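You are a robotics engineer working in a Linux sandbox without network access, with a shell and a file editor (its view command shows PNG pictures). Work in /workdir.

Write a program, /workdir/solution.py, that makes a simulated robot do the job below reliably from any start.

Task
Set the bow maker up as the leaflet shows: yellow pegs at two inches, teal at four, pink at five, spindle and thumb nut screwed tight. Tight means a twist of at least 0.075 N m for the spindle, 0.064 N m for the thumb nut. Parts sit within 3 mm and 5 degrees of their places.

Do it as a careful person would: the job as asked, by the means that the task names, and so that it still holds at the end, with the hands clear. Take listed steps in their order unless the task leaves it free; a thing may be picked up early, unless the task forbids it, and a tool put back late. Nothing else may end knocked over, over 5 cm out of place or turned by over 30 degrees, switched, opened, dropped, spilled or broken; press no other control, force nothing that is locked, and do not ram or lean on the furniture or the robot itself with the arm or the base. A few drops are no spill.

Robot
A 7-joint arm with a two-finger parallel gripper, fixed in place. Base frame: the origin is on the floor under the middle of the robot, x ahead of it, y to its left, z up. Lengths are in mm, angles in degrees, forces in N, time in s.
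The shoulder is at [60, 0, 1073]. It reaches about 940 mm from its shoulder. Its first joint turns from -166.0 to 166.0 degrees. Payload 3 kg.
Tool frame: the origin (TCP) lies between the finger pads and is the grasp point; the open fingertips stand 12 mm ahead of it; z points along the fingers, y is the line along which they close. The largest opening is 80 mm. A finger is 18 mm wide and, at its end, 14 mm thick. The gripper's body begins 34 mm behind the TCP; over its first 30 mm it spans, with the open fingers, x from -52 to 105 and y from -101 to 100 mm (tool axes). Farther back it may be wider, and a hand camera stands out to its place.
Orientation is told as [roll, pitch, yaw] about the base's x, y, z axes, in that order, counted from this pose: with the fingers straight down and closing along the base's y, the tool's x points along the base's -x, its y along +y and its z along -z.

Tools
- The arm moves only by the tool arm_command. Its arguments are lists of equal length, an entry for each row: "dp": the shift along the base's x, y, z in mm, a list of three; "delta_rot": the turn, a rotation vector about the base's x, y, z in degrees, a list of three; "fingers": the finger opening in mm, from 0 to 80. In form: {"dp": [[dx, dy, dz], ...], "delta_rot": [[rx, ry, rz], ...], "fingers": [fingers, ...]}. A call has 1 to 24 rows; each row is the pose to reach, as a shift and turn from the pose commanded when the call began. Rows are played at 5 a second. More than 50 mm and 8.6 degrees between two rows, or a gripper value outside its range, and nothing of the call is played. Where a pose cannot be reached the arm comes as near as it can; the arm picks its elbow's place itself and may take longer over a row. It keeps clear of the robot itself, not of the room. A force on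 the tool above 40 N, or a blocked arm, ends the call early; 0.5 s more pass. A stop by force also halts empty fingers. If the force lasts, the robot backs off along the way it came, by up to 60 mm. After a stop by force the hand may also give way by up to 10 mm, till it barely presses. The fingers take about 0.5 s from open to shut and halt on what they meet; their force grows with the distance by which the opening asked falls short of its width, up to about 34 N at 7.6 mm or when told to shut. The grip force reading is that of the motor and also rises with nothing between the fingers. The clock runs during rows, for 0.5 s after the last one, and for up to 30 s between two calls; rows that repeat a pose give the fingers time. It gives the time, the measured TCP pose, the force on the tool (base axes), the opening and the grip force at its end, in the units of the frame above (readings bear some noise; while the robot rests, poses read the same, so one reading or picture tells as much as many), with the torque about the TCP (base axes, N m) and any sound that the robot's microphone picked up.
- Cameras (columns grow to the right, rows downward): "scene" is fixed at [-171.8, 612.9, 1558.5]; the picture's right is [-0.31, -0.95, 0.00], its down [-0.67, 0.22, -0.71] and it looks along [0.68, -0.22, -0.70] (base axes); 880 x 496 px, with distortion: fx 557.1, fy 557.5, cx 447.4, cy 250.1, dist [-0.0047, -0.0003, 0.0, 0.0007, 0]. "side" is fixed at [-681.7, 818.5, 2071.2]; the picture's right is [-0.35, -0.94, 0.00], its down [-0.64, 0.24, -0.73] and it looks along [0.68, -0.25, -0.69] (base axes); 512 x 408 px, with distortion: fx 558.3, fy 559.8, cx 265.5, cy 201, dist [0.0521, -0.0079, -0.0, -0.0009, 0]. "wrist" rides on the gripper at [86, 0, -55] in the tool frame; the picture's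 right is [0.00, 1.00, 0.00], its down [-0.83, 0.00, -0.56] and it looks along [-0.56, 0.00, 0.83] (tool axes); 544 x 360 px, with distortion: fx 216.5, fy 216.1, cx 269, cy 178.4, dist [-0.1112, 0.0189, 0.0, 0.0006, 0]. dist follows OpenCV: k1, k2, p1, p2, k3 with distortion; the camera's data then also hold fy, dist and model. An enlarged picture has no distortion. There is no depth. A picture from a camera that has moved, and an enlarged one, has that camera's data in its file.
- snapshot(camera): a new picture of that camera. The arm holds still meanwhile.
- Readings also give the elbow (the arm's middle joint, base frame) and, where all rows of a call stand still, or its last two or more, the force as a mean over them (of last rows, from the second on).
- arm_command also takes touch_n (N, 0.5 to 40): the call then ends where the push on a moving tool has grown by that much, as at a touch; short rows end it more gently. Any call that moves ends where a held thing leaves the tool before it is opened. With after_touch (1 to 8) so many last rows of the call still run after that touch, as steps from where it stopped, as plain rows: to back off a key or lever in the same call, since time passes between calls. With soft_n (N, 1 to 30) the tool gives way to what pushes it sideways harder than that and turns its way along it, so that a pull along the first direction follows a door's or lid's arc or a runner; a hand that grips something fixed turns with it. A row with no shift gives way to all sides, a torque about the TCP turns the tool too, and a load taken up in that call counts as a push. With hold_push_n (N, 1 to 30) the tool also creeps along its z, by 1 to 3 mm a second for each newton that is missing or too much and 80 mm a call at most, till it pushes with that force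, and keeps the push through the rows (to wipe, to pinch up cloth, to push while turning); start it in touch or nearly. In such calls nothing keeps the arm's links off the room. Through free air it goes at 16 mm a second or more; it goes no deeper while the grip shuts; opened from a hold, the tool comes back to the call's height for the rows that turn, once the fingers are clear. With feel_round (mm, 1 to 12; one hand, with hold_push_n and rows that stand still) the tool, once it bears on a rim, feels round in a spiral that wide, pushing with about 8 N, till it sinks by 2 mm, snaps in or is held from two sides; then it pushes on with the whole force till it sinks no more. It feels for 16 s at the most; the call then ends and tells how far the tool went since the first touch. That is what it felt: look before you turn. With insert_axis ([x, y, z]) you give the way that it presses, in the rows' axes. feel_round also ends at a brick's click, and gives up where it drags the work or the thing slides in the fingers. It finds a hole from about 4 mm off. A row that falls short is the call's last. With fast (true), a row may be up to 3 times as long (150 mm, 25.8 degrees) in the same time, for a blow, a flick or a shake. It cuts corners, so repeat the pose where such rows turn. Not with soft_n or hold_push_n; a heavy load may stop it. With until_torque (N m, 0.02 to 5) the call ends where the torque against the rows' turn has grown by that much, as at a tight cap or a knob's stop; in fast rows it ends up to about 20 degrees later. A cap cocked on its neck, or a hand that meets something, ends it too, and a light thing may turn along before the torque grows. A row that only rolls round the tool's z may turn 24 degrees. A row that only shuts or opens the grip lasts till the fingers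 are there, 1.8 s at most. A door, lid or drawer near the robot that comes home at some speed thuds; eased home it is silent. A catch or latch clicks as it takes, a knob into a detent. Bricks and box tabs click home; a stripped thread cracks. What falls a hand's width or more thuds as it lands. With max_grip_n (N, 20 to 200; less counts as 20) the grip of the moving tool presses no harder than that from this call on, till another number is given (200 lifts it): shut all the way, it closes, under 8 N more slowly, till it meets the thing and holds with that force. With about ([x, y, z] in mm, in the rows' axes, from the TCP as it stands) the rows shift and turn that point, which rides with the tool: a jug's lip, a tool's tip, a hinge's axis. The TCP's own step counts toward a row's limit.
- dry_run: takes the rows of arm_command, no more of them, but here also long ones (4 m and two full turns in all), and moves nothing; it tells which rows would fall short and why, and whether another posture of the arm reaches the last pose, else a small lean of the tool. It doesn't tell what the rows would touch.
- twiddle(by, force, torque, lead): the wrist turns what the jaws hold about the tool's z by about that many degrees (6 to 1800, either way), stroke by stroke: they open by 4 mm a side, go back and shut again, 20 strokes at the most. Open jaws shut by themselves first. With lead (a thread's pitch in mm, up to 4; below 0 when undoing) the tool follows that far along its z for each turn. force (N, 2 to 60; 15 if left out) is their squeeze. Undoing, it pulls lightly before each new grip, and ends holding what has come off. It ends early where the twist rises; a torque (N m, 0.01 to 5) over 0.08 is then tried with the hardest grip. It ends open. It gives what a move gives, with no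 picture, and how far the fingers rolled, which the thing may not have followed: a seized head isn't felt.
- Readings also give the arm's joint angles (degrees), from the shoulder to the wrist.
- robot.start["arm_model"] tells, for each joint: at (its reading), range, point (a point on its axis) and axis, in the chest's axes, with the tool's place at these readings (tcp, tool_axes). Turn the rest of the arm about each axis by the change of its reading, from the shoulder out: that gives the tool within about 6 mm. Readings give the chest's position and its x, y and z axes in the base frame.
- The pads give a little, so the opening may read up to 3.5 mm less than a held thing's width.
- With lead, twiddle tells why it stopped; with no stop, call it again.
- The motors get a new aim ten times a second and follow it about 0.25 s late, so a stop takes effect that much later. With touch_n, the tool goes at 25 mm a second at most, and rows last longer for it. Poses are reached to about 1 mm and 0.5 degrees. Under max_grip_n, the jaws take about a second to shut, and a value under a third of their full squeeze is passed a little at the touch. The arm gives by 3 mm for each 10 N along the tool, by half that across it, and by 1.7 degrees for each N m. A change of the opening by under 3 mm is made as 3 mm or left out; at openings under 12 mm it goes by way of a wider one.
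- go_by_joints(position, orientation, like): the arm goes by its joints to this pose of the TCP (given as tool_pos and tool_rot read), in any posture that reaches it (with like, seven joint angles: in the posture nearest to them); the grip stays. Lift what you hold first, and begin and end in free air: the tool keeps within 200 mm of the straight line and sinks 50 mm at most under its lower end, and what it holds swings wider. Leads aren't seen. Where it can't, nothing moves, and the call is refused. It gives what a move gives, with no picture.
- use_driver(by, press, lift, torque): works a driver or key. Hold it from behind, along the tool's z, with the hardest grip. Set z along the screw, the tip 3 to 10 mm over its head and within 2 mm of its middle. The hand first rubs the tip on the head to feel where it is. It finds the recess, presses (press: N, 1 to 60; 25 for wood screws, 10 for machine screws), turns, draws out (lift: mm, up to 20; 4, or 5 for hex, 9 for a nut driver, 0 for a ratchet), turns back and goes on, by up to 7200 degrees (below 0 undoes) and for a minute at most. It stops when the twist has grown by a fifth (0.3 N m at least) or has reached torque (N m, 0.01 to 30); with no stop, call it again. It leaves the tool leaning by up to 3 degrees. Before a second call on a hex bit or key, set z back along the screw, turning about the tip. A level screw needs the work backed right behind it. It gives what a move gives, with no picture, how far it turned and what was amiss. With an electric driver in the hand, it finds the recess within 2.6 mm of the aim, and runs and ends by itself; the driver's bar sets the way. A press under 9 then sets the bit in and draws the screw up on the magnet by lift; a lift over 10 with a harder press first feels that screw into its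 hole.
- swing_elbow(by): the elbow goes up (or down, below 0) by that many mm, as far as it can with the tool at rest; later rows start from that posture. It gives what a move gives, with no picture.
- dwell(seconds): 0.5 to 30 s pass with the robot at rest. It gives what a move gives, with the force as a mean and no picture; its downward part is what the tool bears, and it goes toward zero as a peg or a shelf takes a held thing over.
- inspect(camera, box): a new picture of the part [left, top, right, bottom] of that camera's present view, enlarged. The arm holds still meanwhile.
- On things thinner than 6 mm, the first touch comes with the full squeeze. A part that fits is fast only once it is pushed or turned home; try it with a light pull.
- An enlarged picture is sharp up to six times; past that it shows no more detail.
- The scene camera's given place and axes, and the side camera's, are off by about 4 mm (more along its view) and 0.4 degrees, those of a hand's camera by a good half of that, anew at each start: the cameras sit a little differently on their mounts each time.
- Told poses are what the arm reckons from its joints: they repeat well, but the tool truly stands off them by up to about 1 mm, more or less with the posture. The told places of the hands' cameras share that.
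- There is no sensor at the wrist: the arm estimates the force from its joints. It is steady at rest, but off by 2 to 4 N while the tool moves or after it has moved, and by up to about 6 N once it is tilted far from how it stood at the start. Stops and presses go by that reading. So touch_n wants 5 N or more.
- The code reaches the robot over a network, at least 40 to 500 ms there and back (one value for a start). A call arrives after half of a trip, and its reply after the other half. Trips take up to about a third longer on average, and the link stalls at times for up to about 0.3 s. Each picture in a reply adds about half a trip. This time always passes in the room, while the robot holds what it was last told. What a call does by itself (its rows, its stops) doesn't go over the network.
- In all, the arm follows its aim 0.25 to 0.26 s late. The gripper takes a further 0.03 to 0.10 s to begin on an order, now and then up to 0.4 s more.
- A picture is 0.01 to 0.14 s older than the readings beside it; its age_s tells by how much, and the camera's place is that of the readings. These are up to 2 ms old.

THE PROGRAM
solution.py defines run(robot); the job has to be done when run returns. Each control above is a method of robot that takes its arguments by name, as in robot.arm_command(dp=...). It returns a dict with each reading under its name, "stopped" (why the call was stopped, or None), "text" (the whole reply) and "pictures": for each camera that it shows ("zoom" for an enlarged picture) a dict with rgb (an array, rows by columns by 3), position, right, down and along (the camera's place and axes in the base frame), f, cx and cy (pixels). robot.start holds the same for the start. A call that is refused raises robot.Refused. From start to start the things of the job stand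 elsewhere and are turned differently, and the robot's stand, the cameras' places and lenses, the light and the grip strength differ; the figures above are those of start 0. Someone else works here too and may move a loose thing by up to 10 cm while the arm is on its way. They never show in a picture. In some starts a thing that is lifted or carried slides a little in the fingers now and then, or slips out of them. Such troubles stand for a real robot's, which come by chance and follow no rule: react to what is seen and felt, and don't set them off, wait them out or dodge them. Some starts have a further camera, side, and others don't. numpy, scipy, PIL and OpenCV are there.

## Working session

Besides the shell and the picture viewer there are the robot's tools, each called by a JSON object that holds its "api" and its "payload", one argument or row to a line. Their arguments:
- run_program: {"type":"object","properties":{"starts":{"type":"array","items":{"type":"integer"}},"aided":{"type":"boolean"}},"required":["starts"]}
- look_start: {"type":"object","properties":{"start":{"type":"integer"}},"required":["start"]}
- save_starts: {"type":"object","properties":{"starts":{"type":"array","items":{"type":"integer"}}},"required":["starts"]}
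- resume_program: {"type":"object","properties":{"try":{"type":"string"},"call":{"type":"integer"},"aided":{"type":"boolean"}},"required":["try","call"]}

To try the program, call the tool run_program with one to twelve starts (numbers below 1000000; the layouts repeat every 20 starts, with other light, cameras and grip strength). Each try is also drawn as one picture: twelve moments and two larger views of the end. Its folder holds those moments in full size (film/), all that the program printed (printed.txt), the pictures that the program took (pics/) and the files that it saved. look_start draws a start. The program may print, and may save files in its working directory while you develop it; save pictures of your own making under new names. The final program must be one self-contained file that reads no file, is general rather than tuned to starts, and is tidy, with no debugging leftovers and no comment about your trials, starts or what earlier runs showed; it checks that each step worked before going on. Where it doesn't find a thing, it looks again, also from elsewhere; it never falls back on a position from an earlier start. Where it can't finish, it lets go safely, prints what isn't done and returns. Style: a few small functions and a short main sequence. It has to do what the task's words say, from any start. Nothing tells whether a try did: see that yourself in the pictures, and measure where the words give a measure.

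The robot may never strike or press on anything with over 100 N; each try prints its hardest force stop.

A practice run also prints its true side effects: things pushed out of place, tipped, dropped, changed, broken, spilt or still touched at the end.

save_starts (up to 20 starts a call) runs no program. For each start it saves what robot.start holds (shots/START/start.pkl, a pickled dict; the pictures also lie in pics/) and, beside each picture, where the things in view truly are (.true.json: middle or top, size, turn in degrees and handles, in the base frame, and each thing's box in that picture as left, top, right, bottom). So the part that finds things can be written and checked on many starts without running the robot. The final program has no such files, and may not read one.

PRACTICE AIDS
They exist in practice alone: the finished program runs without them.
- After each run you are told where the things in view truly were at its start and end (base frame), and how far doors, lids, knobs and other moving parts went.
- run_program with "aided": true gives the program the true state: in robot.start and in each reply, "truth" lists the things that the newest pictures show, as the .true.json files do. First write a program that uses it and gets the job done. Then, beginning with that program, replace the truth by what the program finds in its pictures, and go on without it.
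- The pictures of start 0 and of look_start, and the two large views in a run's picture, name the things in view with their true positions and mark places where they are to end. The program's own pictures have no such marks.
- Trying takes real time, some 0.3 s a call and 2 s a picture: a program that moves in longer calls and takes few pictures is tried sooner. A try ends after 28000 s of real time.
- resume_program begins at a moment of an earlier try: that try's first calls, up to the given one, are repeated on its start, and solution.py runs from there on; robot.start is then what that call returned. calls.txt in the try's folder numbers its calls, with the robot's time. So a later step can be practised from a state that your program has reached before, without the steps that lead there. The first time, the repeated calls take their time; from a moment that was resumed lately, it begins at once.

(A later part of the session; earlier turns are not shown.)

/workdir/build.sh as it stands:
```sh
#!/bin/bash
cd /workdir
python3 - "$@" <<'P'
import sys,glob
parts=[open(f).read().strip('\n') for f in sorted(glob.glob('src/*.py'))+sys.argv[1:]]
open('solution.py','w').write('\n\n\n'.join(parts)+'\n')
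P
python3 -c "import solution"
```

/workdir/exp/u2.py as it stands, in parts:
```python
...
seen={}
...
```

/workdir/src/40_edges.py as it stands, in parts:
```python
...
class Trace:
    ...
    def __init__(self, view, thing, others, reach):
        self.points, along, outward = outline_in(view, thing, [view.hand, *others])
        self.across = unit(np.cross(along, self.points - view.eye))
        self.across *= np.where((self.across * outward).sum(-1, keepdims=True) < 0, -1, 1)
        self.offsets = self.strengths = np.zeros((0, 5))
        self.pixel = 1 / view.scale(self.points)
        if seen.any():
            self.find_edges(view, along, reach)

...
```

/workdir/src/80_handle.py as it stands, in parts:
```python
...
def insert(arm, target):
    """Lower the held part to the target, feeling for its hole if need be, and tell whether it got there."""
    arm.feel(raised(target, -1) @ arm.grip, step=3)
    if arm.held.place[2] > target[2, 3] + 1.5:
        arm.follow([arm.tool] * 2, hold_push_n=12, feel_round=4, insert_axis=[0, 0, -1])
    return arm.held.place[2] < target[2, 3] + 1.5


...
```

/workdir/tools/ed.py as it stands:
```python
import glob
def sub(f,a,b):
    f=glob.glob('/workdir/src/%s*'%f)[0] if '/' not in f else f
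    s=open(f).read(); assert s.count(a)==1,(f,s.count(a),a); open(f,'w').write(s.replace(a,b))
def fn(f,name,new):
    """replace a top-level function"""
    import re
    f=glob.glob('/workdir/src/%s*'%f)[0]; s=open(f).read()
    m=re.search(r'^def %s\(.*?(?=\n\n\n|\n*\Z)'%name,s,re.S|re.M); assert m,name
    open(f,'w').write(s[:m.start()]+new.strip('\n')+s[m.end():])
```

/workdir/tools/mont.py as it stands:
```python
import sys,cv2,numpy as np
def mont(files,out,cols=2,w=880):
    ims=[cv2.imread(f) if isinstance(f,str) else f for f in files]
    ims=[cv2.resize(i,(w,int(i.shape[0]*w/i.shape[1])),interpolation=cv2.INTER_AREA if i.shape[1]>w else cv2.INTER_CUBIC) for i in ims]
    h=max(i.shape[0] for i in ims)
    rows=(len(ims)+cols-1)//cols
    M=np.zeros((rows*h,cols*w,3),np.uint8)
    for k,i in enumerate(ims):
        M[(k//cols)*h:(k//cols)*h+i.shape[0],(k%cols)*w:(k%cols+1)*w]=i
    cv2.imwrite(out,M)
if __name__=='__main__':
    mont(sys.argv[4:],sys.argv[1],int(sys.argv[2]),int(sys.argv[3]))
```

```bash
cd /workdir && cat src/80_handle.py src/90_main.py dev/log.py tools/d.sh tools/state.py exp/u2.py exp/rl.py
```

```text
# ---------------------------------------------------------------- taking a part and putting it down

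HOVER = 14.0        # from how high a held part is lined up with its hole
FIRST_TURN = 220.0  # of a threaded part, before the fingers let go of it
AT_REST = ([2, 2, 0.1, 0.1, 0.1, 2], [3, 3, 3, 6, 6, 6])
IN_HAND = ([0.6, 0.3, 0.5, 0.3, 0.4, 1], [2, 0.3, 3, 0.5, 4, 1], [6, 0.3, 8, 0.5, 12, 1])
IN_PLACE = ([0.7, 0.7, 0.3, 0.7, 0.7, 2], [0.7, 0.7, 5, 2, 2, 2])


def measure(cell, part, view, doubts, axes=None):
    """Correct the part's pose by a close-up, by no more than the picture calls for."""
    others, best = cell.things(part), (0, None)
    for rank, doubt in enumerate(doubts):
        frame, quality = fit(part, [view], others, doubt, axes)
        best = max(best, (quality - 0.06 * rank, frame), key=lambda each: each[0])
    if best[0] < 0.5:
        raise Failure(f"the {part.name} is not where it should be")
    part.frame = best[1]


def is_seated(cell, part):
    miss = inverse(cell.seat(part)) @ part.frame
    return length(miss[:3, 3]) < 2.5 and tilt_of(miss) < 4


def depth_of(cell, part, frame):
    """How far the part has to rise from this pose to be free of what it stands in or on."""
    room = Room(cell.things(part))
    return next((lift for lift in range(80, 0, -1) if room.clearance(part.at(raised(frame, lift))) < 0.5), 0)


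def approach(cell, part, plan):
    """Bring the open hand before the part, and see that everything is still as planned."""
    standoff = plan.source @ plan.grip @ pose(-STANDOFF * Z)
    travel(cell, raised(standoff, 60))
    if anything_moved(cell):
        raise Failure("something has been moved")
    cell.arm.opening, part.frame = plan.opening, plan.source
    cell.arm.move(standoff)
    measure(cell, part, cell.close_up(part), AT_REST)


def take(cell, part, plan):
    arm, grasp = cell.arm, part.frame @ plan.grip
    if Room(cell.things(part)).clearance(hand(grasp, plan.opening)) < 0:
        raise Failure(f"the {part.name} lies too near to something")
    arm.move(grasp @ pose(-40 * Z))
    if arm.feel(grasp, force=10):
        raise Failure(f"the hand met something on its way to the {part.name}")
    arm.shut(part.squeeze)
    if abs(arm.width - plan.width + 1) > 3.5:
        raise Failure(f"the fingers missed the {part.name}")
    miss = inverse(grasp) @ arm.tool
    arm.held, arm.grip = part, plan.grip @ pose(miss[:3, 3] * [1, 0, 1], turn_of(miss) * Y)


def line_up(cell, part, target):
    """See how the part sits in the fingers, and where its target is from here."""
    arm = cell.arm
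    view = cell.close_up(part, border=HOVER + 6)
    measure(cell, part, view, IN_HAND, arm.tool)
    arm.grip = inverse(part.frame) @ arm.tool
    foot = [*target[:2, 3], part.at(target).outline()[:, 2].min()]
    base = min(cell.things(part), key=lambda thing: thing.distance(foot))
    frame, _ = fit(base, [view], cell.things(base), [0.6, 0.6, 0, 0, 0, 0])
    return frame @ inverse(base.frame) @ target


def insert(arm, target):
    """Lower the held part to the target, feeling for its hole if need be, and tell whether it got there."""
    arm.feel(raised(target, -1) @ arm.grip, step=3)
    if arm.held.place[2] > target[2, 3] + 1.5:
        arm.follow([arm.tool] * 2, hold_push_n=12, feel_round=4, insert_axis=[0, 0, -1])
    return arm.held.place[2] < target[2, 3] + 1.5


def start_thread(arm, target):
    """Press the held part lightly on its thread and turn it, and tell whether it then resists a pull."""
    arm.feel(raised(target, -2) @ arm.grip, force=6, step=1.5)
    for _ in range(2):
        axis = pose(arm.held.place)
        arm.follow([axis @ spin(-turn * Z) @ inverse(axis) @ arm.tool for turn in np.linspace(7, FIRST_TURN / 2, 15)],
                   hold_push_n=6)
    pressed = arm.tool
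    arm.follow(between(pressed, raised(pressed, 5), step=1))
    return arm.tool[2, 3] < pressed[2, 3] + 1.5


def put(cell, target, lower):
    """Carry the held part to the target, bring it in by the given means and let go of it."""
    arm, part = cell.arm, cell.arm.held
    depth = depth_of(cell, part, target)
    for _ in range(3):
        if arm.feel(raised(arm.tool, depth_of(cell, part, part.frame) + 10), force=30, step=5):
            raise Failure(f"the {part.name} did not come up")
        travel(cell, raised(target, depth + HOVER) @ arm.grip)
        aim = line_up(cell, part, target)
        arm.move(raised(aim, depth + 5) @ arm.grip)
        if lower(arm, aim):
            arm.open(arm.opening)
            part.frame = aim
            arm.back_off(STANDOFF)
            return
    raise Failure(f"the {part.name} did not go in")
# ---------------------------------------------------------------- the steps

def get_bearings(cell):
    find_board(cell)
    calibrate(cell)
    survey(cell)


def bring(cell, part):
    """Bring the part to its seat, by way of other places if it has to be taken anew."""
    for _ in range(5):
        plan, final = choose_move(cell, part)
        approach(cell, part, plan)
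        if not is_seated(cell, part):
            take(cell, part, plan)
            cell.source = part.frame
            if final and part.pitch:
                put(cell, plan.target @ spin((FIRST_TURN / 2 - lean_and_roll(plan.target @ plan.grip)[1]) * Z), start_thread)
                part.fixed = True
                return
            put(cell, plan.target, insert)
            if final:
                part.frame = placed(part.frame, cell.seat(part)[:3, 3])
            measure(cell, part, cell.close_up(part), IN_PLACE if final else AT_REST)
        if is_seated(cell, part):
            part.fixed = True
            return
    raise Failure(f"the {part.name} did not come to its seat")


def tighten(cell, part):
    """Screw the part down until it is tight."""
    arm = cell.arm
    grasp = upright(part.place + max(part.holds) * Z, 70)
    arm.open(part.width + 10)
    travel(cell, raised(grasp, STANDOFF))
    measure(cell, part, cell.close_up(part), IN_PLACE)
    grasp = upright(apply(part.frame, max(part.holds) * Z), 70)
    if arm.feel(grasp, force=10):
        raise Failure(f"the hand met something on its way to the {part.name}")
    for _ in range(6):
        reply = cell.robot.twiddle(by=1000, lead=part.pitch, torque=0.11, force=40)
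        tight = arm.note(reply) and reply["fingers rolled"] < 120
        if tight:
            break
    arm.open(part.width + 10)
    part.frame = raised(part.frame, arm.tool[2, 3] - grasp[2, 3])
    arm.back_off(STANDOFF)
    measure(cell, part, cell.close_up(part), IN_PLACE)
    if not tight or not is_seated(cell, part):
        raise Failure(f"the {part.name} is not tight yet")


def let_go(cell):
    """Put back whatever is held, or else down where it is, and draw the hand away."""
    arm = cell.arm
    if arm.held:
        with contextlib.suppress(Failure, cell.robot.Refused):
            return put(cell, cell.source, insert)
    if arm.held:
        with contextlib.suppress(Failure, cell.robot.Refused):
            arm.feel(raised(arm.tool, -250))
    with contextlib.suppress(Failure, cell.robot.Refused):
        arm.open(arm.opening)
        arm.back_off(STANDOFF)


def persist(cell, step, part):
    """Do a step, looking the table over and beginning again where it fails, and tell whether it is done."""
    for attempt in range(6):
        try:
            if attempt or part.frame is None:
                survey(cell)
            if part.frame is None:
                raise Failure(f"the {part.name} was not found")
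            step(cell, part)
            return True
        except (Failure, cell.robot.Refused) as failure:
            print(failure)
            let_go(cell)
    return False


def run(robot):
    cell = Cell(robot)
    get_bearings(cell)
    for index, part in enumerate(cell.parts):
        if not all(persist(cell, step, part) for step in ((bring, tighten) if part.pitch else (bring,))):
            print("Not done:", ", ".join(part.name for part in cell.parts[index:]))
            break
    else:
        print("The bow maker is set up.")
    travel(cell, over_board(cell, -50, -140, 240))
# ======== development only
import pickle as _pk, time as _tm, traceback as _tb
_L=[]; _S=dict(clock=0,truth=None,n=0,cell=None)
def _say(*a): print('%4d %6.1f'%(_S['n'],_S['clock']),*a,file=_F)
def _r(v,k=1): return np.round(np.asarray(v,float),k).tolist()
class _Proxy:
    def __init__(s,r): s._r=r; s.start=r.start; s.Refused=r.Refused
    def __getattr__(s,name):
        def call(**k):
            who='/'.join(f.name for f in _tb.extract_stack()[:-1] if f.name in _WHO)
            try: r=getattr(s._r,name)(**k)
            except s.Refused as e: _say(who,name,'REFUSED',str(e)[:200]); raise
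            _S['n']+=1; _S['clock']=r.get('clock',_S['clock'])
            if r.get('truth'): _S['truth']=r['truth']
            if 'tool_pos' in r:
                err=''
                if name=='arm_command': err='err %s'%_r(np.array(r['tool_pos'])-_S['cell'].arm.tool[:3,3]-k['dp'][-1])
                _say('  ',who,name[:4],len(k.get('dp',())),r['tool_pos'],r['tool_rot'],err,'F',r['force'],'w',r['gripper_width'],'j7',r['joint angles'][6],r.get('fingers rolled',''),('STOP '+r['stopped'][:110]) if r['stopped'] else '',('SOUND '+str(r['sound'])) if r.get('sound') else '',*[l[:200] for l in r['text'].split('\n') if any(w in l for w in('out of reach','felt','feel'))])
            elif name=='dry_run' and r.get('would fall short'): _say('   dry_run short',str(r['would fall short'])[:120])
            return r
        return call
_WHO={'find_board','calibrate','survey','approach','take','put','travel','insert','start_thread','tighten','let_go','feel','open','shut','back_off'}
def _keep(view,tag,**k):
    c=_S['cell']; p=dict(view.picture); p['png']=cv2.imencode('.png',p.pop('rgb'))[1]
    _L.append(dict(p,tag=tag,cam=view.frame,tool=view.hand.frame,width=c.arm.width,n=_S['n'],truth=_S['truth'],tint=c.table_tint,mount=c.mount,
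      state={t.name:(t.frame,t.fixed) for t in c.things()},table=[(s.middle,s.half) for s in c.table.solids],**k))
_measure=measure
def measure(cell,part,view,doubts,axes=None):
    kind={id(AT_REST):'rest',id(IN_HAND):'hand',id(IN_PLACE):'place'}.get(id(doubts),'other'); before=part.frame
    _keep(view,kind+' '+part.name,part=part.name,kind=kind); _S['fits']=[]
    try: _measure(cell,part,view,doubts,axes)
    finally:
        _L[-1]['after']=part.frame; A=(np.eye(4) if axes is None else axes)[:3,:3]; t=''
        if _S['truth']:
            mid=apply(part.frame,[0,0,29.5*(part.name=='spindle')]); e=min((mid-x['centre'] for x in _S['truth'] if x['name'].split()[-1]==part.name.split()[-1]),key=length,default=None)
            t='vs truth %s'%(None if e is None else _r(e))
        _say('MEASURE',kind,part.name,'d',_r((part.place-before[:3,3])@A),_r(turn_of(part.frame@inverse(before))@A),'q',_S['fits'],t)
_fit=fit
def fit(*a,**k):
    f,q=_fit(*a,**k); _S.setdefault('fits',[]).append(round(float(q),2)); return f,q
_presence=presence
def presence(*a):
    q=_presence(*a); _S.setdefault('fits',[]).append('p%.2f'%q); return q
_line_up=line_up
def line_up(cell,part,target):
    aim=_line_up(cell,part,target); _say('AIM',_r(aim[:3,3]-target[:3,3],2),_S['fits'][-1]); return aim
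_choose_move=choose_move
def choose_move(cell,part):
    t=_tm.process_time(); plan,fin=_choose_move(cell,part); f=lambda T:'%d/%d'%(length(lean_and_roll(T)[0]),lean_and_roll(T)[1])
    _say('PLAN',part.name,'final' if fin else 'stopover','cost %.1f'%plan.cost,'grip',_r(plan.grip[:3,3]),f(plan.source@plan.grip),'>',f(plan.target@plan.grip),'%.1fs'%(_tm.process_time()-t)); return plan,fin
_take_stock=take_stock
def take_stock(cell,views):
    for v in views[-4:]: _keep(v,'survey')
    old={n:t.frame for n,t in cell.loose.items()}; _take_stock(cell,views)
    _say('STOCK',{n:None if t.frame is None else _r(t.place,0) for n,t in cell.loose.items() if t.frame is None or (old[n] is None and any(o is not None for o in old.values())) or (old[n] is not None and length(old[n][:3,3]-t.place)>3)})
_view=Cell.view
def _v(self,points=None):
    v=_view(self,points)
    if _tb.extract_stack()[-2].name=='anything_moved': _keep(v,'wide')
    return v
Cell.view=_v
_init=Cell.__init__
def _i(self,robot): _S['cell']=self; _init(self,robot)
Cell.__init__=_i
import builtins as _b
def print(*a,**k):
    if 'file' not in k: _say('PRINT',*a); a=('%d'%_S['n'],*a)
    _b.print(*a,**k)
_run=run
def run(robot):
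    global _F
    _F=open('dev.txt','w',buffering=1)
    try: _run(_Proxy(robot))
    finally: _pk.dump(_L,open('log.pkl','wb')); _say('END cpu',round(_tm.process_time()))
#!/bin/bash
# d.sh RUN start from to [exclude regex]
awk -v a=$3 -v b=$4 '$1>=a && $1<=b' /workdir/runs/$(printf %03d $1)_start$2/dev.txt | grep -v -E "${5:-zzzz}" | sed -E 's/^ *([0-9]+) +[0-9.]+ +/\1 /; s/arm_ //; s/, /,/g; s/stopped in row ([0-9]+): the force on the tool changed by as much as was asked;[a-z ]*/touch@\1 /' | cut -c1-${W:-210}
# usage: state.py RUN:start n  -> writes dev/state.py with the cell state logged at or before call n
import sys,pickle,base64
sys.path.insert(0,'/workdir/tools')
from lg import load
L=load(sys.argv[1]); e=[x for x in L if x['n']<=int(sys.argv[2])][-1]; lens=[x for x in L if 'dist' in x][0]
d={k:e[k] for k in('state','table','tint','mount')}; d['lens']={k:lens[k] for k in('f','fy','cx','cy','dist')}
open('/workdir/dev/state.py','w').write('''import base64
def get_bearings(cell):
    e=_pk.loads(base64.b64decode(%r))
    cell.table.solids=[Solid(m,h,False,'table') for m,h in e['table']]; cell.table_tint=e['tint']; cell.mount=e['mount']
    (left,front,_),(right,back,_)=e['table'][0][0]-e['table'][0][1],e['table'][0][0]+e['table'][0][1]
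    cell.walls.solids=[slab(xs,ys,(-80,800)) for xs,ys in(((left,right),(back,back+300)),((left-300,left),(front,back)),((right,right+300),(front,back)))]
    for t in [cell.board,cell.table,cell.walls,*cell.loose.values()]:
        if t.name in e['state']: t.frame,t.fixed=e['state'][t.name]
_pi=_Proxy.__init__
def _pi2(s,r): _pi(s,r); s.start=r.dwell(seconds=0.5)
_Proxy.__init__=_pi2
'''%base64.b64encode(pickle.dumps(d)).decode()); print(e['tag'],e['n'])
from rl import *
rng=np.random.default_rng(1)
def err(p,f,e):
    mid=apply(f,[0,0,29.5*(p.name=='spindle')]); return min((mid-x['centre'] for x in e['truth'] if x['name'].split()[-1]==p.name.split()[-1]),key=length,default=np.full(3,np.nan))
SP={'hand':([5,0,12,0,12,0],[2,.3,3,.5,3,1]),'rest':([7,7,2,5,5,8],[2,2,2,3,3,3])}
seen={}
for s,L in logs(sys.argv[1]):
    for e in L:
        if e.get('kind') not in SP: continue
        k=(s,e['kind'],e['part']); seen[k]=seen.get(k,0)+1
        c,v=entry(e); p=c.loose[e['part']]; O=c.things(p); bad=length(err(p,e['after'],e))>2.6
        if seen[k]>1 and not bad: continue
        A=e['tool'] if e['kind']=='hand' else pose(p.place); sp,med=SP[e['kind']]; out=[]; t0=time.time()
        for i in range(1 if bad else 3):
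            ch=rng.normal(size=6)*sp*(not bad); q=p.at(A@pose(ch[:3],ch[3:])@inverse(A)@(p.frame if bad else e['after']))
            R=[fit(p.at(g),[v],O,med,A) for g in itertools.islice(sweep(q,v,sp,A),5)]; j=int(np.argmax([r[1] for r in R]))
            out.append('%.1f q%.2f #%d'%(length(err(p,R[j][0],e)),R[j][1],j))
        print(s,e['n'],e['tag'],'was %.1f'%length(err(p,e['after'],e)),out,'%.1fs'%((time.time()-t0)/len(out)))
from ds import *
def entry(e):
    p=dict(e,rgb=cv2.imdecode(e['png'],1))
    class F: start=dict(tool_pos=[0,0,0],tool_rot=[0,0,0],gripper_width=80,stopped=None); dry_run=lambda s,**k:{}
    c=Cell(F()); c.table.solids=[Solid(m,h,False,'table') for m,h in e['table']]; c.table_tint=e['tint']; c.mount=e['mount']; c.arm.tool=e['tool']; c.arm.width=e['width']
    for t in [c.board,c.table,*c.loose.values()]:
        if t.name in e['state']: t.frame,t.fixed=e['state'][t.name]
    return c,View(p,e['cam'],hand(e['tool'],e['width']))
if __name__=='__main__':
    import re
    ims=[]
    for s,L in logs(sys.argv[1]):
        for e in L:
            if re.search(sys.argv[2],e['tag']+'#%d#'%e['n']):
                c,v=entry(e); T=[]
                if 'part' in e: p=c.loose[e['part']]; T=[p.at(e['after'])]; O=c.things(p)
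                else: T=[t for t in c.things(c.table)]; O=[]
                ims.append(label(draw(v,T if len(sys.argv)<7 else [],O),'%d/%d %s'%(s,e['n'],e['tag'])))
    print(len(ims)); mont(ims[:24],sys.argv[3],int(sys.argv[4]),int(sys.argv[5]))
```

```bash
cd /workdir && python3 - <<'P'
import sys; sys.path.insert(0,'tools')
from ed import *
sub('40','if seen.any():','if len(self.points):')
P
./build.sh && cat exp/ds.py | head -60 && (timeout 500 python3 exp/u2.py 16:0,4 > /tmp/a.txt 2>&1 & timeout 500 python3 exp/u2.py 16:3,10 > /tmp/b.txt 2>&1; wait; cat /tmp/a.txt /tmp/b.txt)
```

```text
import sys; sys.path[:0]=['/workdir','/workdir/tools','/workdir/exp']
import glob,pickle,time
for f in sorted(glob.glob('/workdir/src/*.py')): exec(compile(open(f).read(),f,'exec'))
from lg import dirs
from mont import mont
np.set_printoptions(precision=2,suppress=True,linewidth=170)
NOM=np.eye(4); NOM[:3,:3]=np.array([[0,1,0],[-.827,0,-.5622],[-.5622,0,.827]]).T; NOM=pose([85.6,0,-54.7],turn_of(NOM))
def tool(p):
    T=np.eye(4); T[:3,:3]=p['R']; T[:3,3]=p['p']; return T
def logs(n): 
    for d in dirs(n): yield int(d.split('start')[1]),pickle.load(open(d+'/log.pkl','rb'))
def draw(v,things,others=(),k=1,col=(0,255,255),im=None):
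    if im is None: im=cv2.resize(v.rgb[...,::-1].astype(np.uint8),None,fx=k,fy=k,interpolation=cv2.INTER_CUBIC)
    for t in things:
        tr=Trace(v,t,[o for o in list(others)+list(things) if o is not t],1)
        for u in v.project(tr.points): cv2.circle(im,tuple(int(round(a)) for a in ((u+.5)*k-.5)*8),4,col,-1,cv2.LINE_AA,3)
    return im
def label(im,t): cv2.putText(im,t,(4,18),0,.6,(255,255,0),2); return im
def truth_things(L):
    seen={}
    for p in L:
        for t in p.get('truth') or []: seen[t['name'],tuple(t['centre'])]=t
    out=[]; T={t['name']:t for t in seen.values()}
    for t in seen.values():
        n=t['name']; F=pose(t['centre'],t['yaw']*Z)
        if n=='spindle': F=F@spin(t['tilt']*Y)@pose([0,0,-29.5])
        if n=='peg block': F=F@pose([0,0,8])
        if n=='leaflet': F=F@pose([0,-57,-148],-14*X)
        sol={'spindle':SPINDLE,'peg block':PEG_BLOCK,'leaflet':LEAFLET,'cork washer':WASHER,'dotted ribbon reel':REEL,'wooden disc':DISC,'thumb nut':NUT,'ribbon guide':GUIDE,'tall dowel':DOWEL,'loop peg':[rod(12,(-31,31),'peg')]}.get(n)
        if sol: out.append(Thing(n,sol,F))
    w=np.array(T['cork washer']['centre']); g=np.array(T['ribbon guide']['centre']); d=unit((g-w)*[1,1,0])
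    out.append(Thing('spindle block',SPINDLE_BLOCK,pose([*(w+44*d)[:2],756],(heading(d)-90)*Z)))
    return out
def world(s):
    SOL={'spindle':SPINDLE,'peg block':PEG_BLOCK,'leaflet':LEAFLET,'cork washer':WASHER,'dotted ribbon reel':REEL,'wooden disc':DISC,'thumb nut':NUT,'ribbon guide':GUIDE,'tall dowel':DOWEL,'spindle block':SPINDLE_BLOCK,'board':BOARD}
    return [Thing(n,SOL.get(n) or [rod(11.8,(-31,31),c)],F) for n,c,F in pickle.load(open('/workdir/exp/worlds.pkl','rb'))[s]]
_K={t.name:t.solids for t in surroundings()+parts_in_order()}
SPINDLE,PEG_BLOCK,LEAFLET,WASHER,REEL,DISC,NUT,GUIDE,DOWEL,SPINDLE_BLOCK=[_K[n] for n in('spindle','peg block','leaflet','cork washer','reel','wooden disc','thumb nut','ribbon guide','far dowel','spindle block')]
0 57 rest spindle was 1.0 ['1.8 q0.82 #1', '5.1 q0.82 #3', '4.8 q0.83 #1'] 0.4s
0 65 hand spindle was 1.5 ['15.1 q0.78 #4', '17.5 q0.73 #0', '3.7 q0.82 #4'] 0.4s
0 127 rest cork washer was 1.3 ['1.6 q0.84 #0', '2.3 q0.84 #1', '1.6 q0.84 #2'] 0.4s
0 134 hand cork washer was 1.0 ['1.2 q0.83 #0', '1.0 q0.82 #0', '1.7 q0.82 #1'] 0.4s
0 145 rest reel was 1.0 ['1.4 q0.90 #0', '1.7 q0.90 #4', '1.5 q0.90 #0'] 0.5s
0 152 hand reel was 1.2 ['1.5 q0.73 #1', '1.5 q0.73 #1', '1.5 q0.72 #1'] 0.5s
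0 164 rest wooden disc was 0.4 ['1.3 q0.97 #1', '0.4 q0.96 #0', '0.2 q0.95 #4'] 0.4s
0 171 hand wooden disc was 0.7 ['1.1 q0.86 #0', '1.3 q0.86 #0', '1.2 q0.86 #0'] 0.4s
0 182 rest thumb nut was 1.8 ['2.8 q0.94 #1', '3.0 q0.94 #1', '3.3 q0.93 #0'] 0.4s
0 190 hand thumb nut was 1.8 ['1.3 q0.94 #1', '1.8 q0.94 #3', '1.4 q0.94 #1'] 0.4s
0 215 rest ribbon guide was 1.3 ['1.2 q0.78 #1', '1.8 q0.80 #3', '4.1 q0.74 #0'] 0.4s
0 225 hand ribbon guide was 1.3 ['1.7 q0.86 #3', '1.8 q0.87 #1', '1.3 q0.86 #0'] 0.4s
0 237 rest far dowel was 1.6 ['1.0 q0.94 #1', '2.5 q0.94 #0', '0.9 q0.94 #0'] 0.3s
0 244 hand far dowel was 1.4 ['0.9 q0.90 #0', '1.9 q0.90 #3', '1.0 q0.90 #1'] 0.3s
0 251 hand far dowel was 3.6 ['0.9 q0.91 #1'] 0.3s
0 266 hand far dowel was 3.3 ['1.9 q0.89 #2'] 0.3s
0 304 hand far dowel was 2.9 ['2.0 q0.92 #4'] 0.3s
0 413 hand far dowel was 4.8 ['0.7 q0.91 #0'] 0.3s
0 420 hand far dowel was 4.2 ['1.4 q0.90 #1'] 0.3s
0 526 hand far dowel was 2.8 ['1.0 q0.92 #2'] 0.4s
4 33 rest spindle was 0.5 ['3.1 q0.72 #0', '6.3 q0.76 #2', '3.0 q0.70 #0'] 0.4s
4 41 hand spindle was 1.1 ['1.0 q0.69 #4', '5.4 q0.67 #3', '4.1 q0.68 #2'] 0.4s
4 169 hand spindle was 18.9 ['5.3 q0.70 #4'] 0.4s
4 174 hand spindle was 18.6 ['1.2 q0.81 #0'] 0.4s
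3 33 rest spindle was 0.5 ['1.6 q0.79 #0', '1.4 q0.78 #0', '4.1 q0.79 #2'] 0.4s
3 41 hand spindle was 0.2 ['0.7 q0.73 #2', '0.3 q0.75 #3', '1.3 q0.76 #0'] 0.4s
3 46 rest spindle was 10.2 ['2.5 q0.76 #4'] 0.5s
3 120 rest cork washer was 1.0 ['1.7 q0.83 #0', '1.4 q0.83 #2', '1.0 q0.83 #1'] 0.4s
3 128 hand cork washer was 0.9 ['1.0 q0.83 #0', '0.8 q0.84 #0', '1.2 q0.84 #0'] 0.4s
3 139 rest reel was 0.6 ['1.6 q0.88 #1', '1.3 q0.88 #0', '1.5 q0.87 #2'] 0.5s
3 146 hand reel was 0.8 ['1.4 q0.75 #2', '1.3 q0.75 #0', '1.5 q0.74 #2'] 0.5s
3 157 rest wooden disc was 0.9 ['1.6 q0.97 #0', '1.2 q0.95 #4', '1.6 q0.97 #0'] 0.4s
3 164 hand wooden disc was 0.9 ['1.7 q0.82 #0', '1.7 q0.82 #0', '1.7 q0.82 #0'] 0.4s
3 175 rest thumb nut was 0.2 ['2.0 q0.93 #0', '1.7 q0.92 #1', '1.3 q0.93 #0'] 0.4s
3 183 hand thumb nut was 1.0 ['2.4 q0.91 #0', '1.3 q0.91 #2', '2.0 q0.91 #0'] 0.4s
3 208 rest ribbon guide was 1.2 ['2.1 q0.82 #3', '3.8 q0.74 #0', '5.1 q0.77 #1'] 0.5s
3 218 hand ribbon guide was 1.0 ['1.8 q0.90 #2', '2.6 q0.89 #3', '1.1 q0.88 #0'] 0.5s
3 414 rest far dowel was 0.9 ['0.6 q0.93 #1', '3.3 q0.93 #0', '1.9 q0.93 #0'] 0.4s
3 421 hand far dowel was 1.6 ['1.7 q0.94 #3', '1.1 q0.93 #3', '1.3 q0.93 #2'] 0.3s
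3 442 hand far dowel was 4.0 ['1.0 q0.91 #3'] 0.3s
3 495 hand far dowel was 3.1 ['1.8 q0.91 #1'] 0.3s
3 543 hand far dowel was 4.3 ['1.5 q0.91 #0'] 0.3s
3 551 hand far dowel was 7.1 ['2.2 q0.91 #0'] 0.4s
10 33 rest spindle was 0.3 ['0.6 q0.87 #1', '1.4 q0.87 #1', '0.3 q0.86 #2'] 0.4s
10 41 hand spindle was 0.9 ['0.6 q0.88 #0', '0.6 q0.88 #0', '0.8 q0.88 #1'] 0.4s
10 46 rest spindle was 13.3 ['1.5 q0.87 #1'] 0.4s
```

```bash
cd /workdir && W=190 tools/d.sh 16 0 244 256 'travel'; grep -h "touch\|changed by as much" runs/016_start*/dev.txt | grep -o "F \[[^]]*\]" | head -30 | tr '\n' ' '
```

```text
244 MEASURE hand far dowel d [0.0,-0.1,0.1] [0.1,-0.1,0.0] q [0.87,0.9,0.91] vs truth [-1.4,0.5,-0.0]
244 AIM [-0.27,0.29,0.0] 0.95
245 put 2 [557.6,386.0,864.2] [0.3,-0.1,15.0] err [0.1,0.2,0.5] F [0.9,-1.3,-0.1] w 9.9 j7 18.5   
246 put/insert/feel 9 [557.3,385.7,856.2] [0.3,0.0,15.0] err [-0.2,-0.1,16.5] F [0.8,-0.4,-1.9] w 9.9 j7 18.4  STOP touch@6 
247 put/insert 2 [553.6,383.3,848.4] [-0.1,-0.7,14.4] err [-3.7,-2.4,-7.8] F [4.0,-0.7,6.2] w 9.9 j7 19.8   
248 put/feel 5 [551.8,383.3,863.4] [-0.2,0.0,14.4] err [-1.8,0.0,-5.0] F [0.4,-1.3,-1.0] w 9.9 j7 19.9   
251 MEASURE hand far dowel d [-0.4,0.4,-0.3] [-0.3,0.0,-0.0] q [0.7,0.75,0.75] vs truth [-3.5,-0.6,-0.7]
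251 AIM [-0.38,0.26,0.0] 0.94
252 put 2 [556.8,385.7,863.9] [-0.1,0.0,14.9] err [-0.2,0.2,0.4] F [1.2,0.4,-0.5] w 9.9 j7 19.4   
253 put/insert/feel 9 [556.5,385.7,857.1] [-0.2,0.0,14.9] err [-0.5,0.2,17.6] F [-0.1,-1.9,0.0] w 9.9 j7 19.4  STOP touch@5 
254 put/insert 2 [552.1,388.4,848.8] [-1.7,0.0,14.8] err [-4.4,2.7,-8.3] F [0.8,-0.9,0.9] w 9.9 j7 21.5  STOP stopped in row 2: it sank and bears again,or is held from two sides; the command
255 put/feel 5 [552.7,388.7,868.6] [-1.7,0.1,14.8] err [0.6,0.3,-0.2] F [0.9,-1.0,-2.1] w 9.9 j7 21.7   
F [0.9, 0.0, -1.4] F [-0.3, -1.2, -0.2] F [-0.1, -0.9, -1.1] F [0.8, -0.4, -1.9] F [-0.1, -1.9, 0.0] F [1.9, -1.4, 0.1] F [0.2, -1.8, -1.0] F [0.2, -1.1, 0.5] F [1.0, -0.1, 0.2] F [2.2, 0.0, -0.4] F [0.7, -0.7, 1.3] F [0.2, 0.1, -0.4] F [-0.3, -0.3, 0.2] F [0.1, -0.8, -1.9] F [1.0, 0.2, 0.9] F [-0.2, 0.6, -0.7] F [-0.3, -0.9, 0.5] F [-1.0, 0.9, -1.4] F [2.1, 1.4, -9.3] F [1.2, 0.0, 0.4] F [0.6, 0.5, -0.4] F [0.9, -1.3, 0.0] F [0.9, -0.1, -1.2] F [1.1, -0.4, 1.5] F [0.4, -0.1, -1.4] F [0.6, 0.9, 0.0] F [-0.1, -1.2, -0.8] F [-1.1, -0.4, -0.3] F [-0.5, -0.2, 0.5] F [-0.4, -0.8, -0.9] 
```

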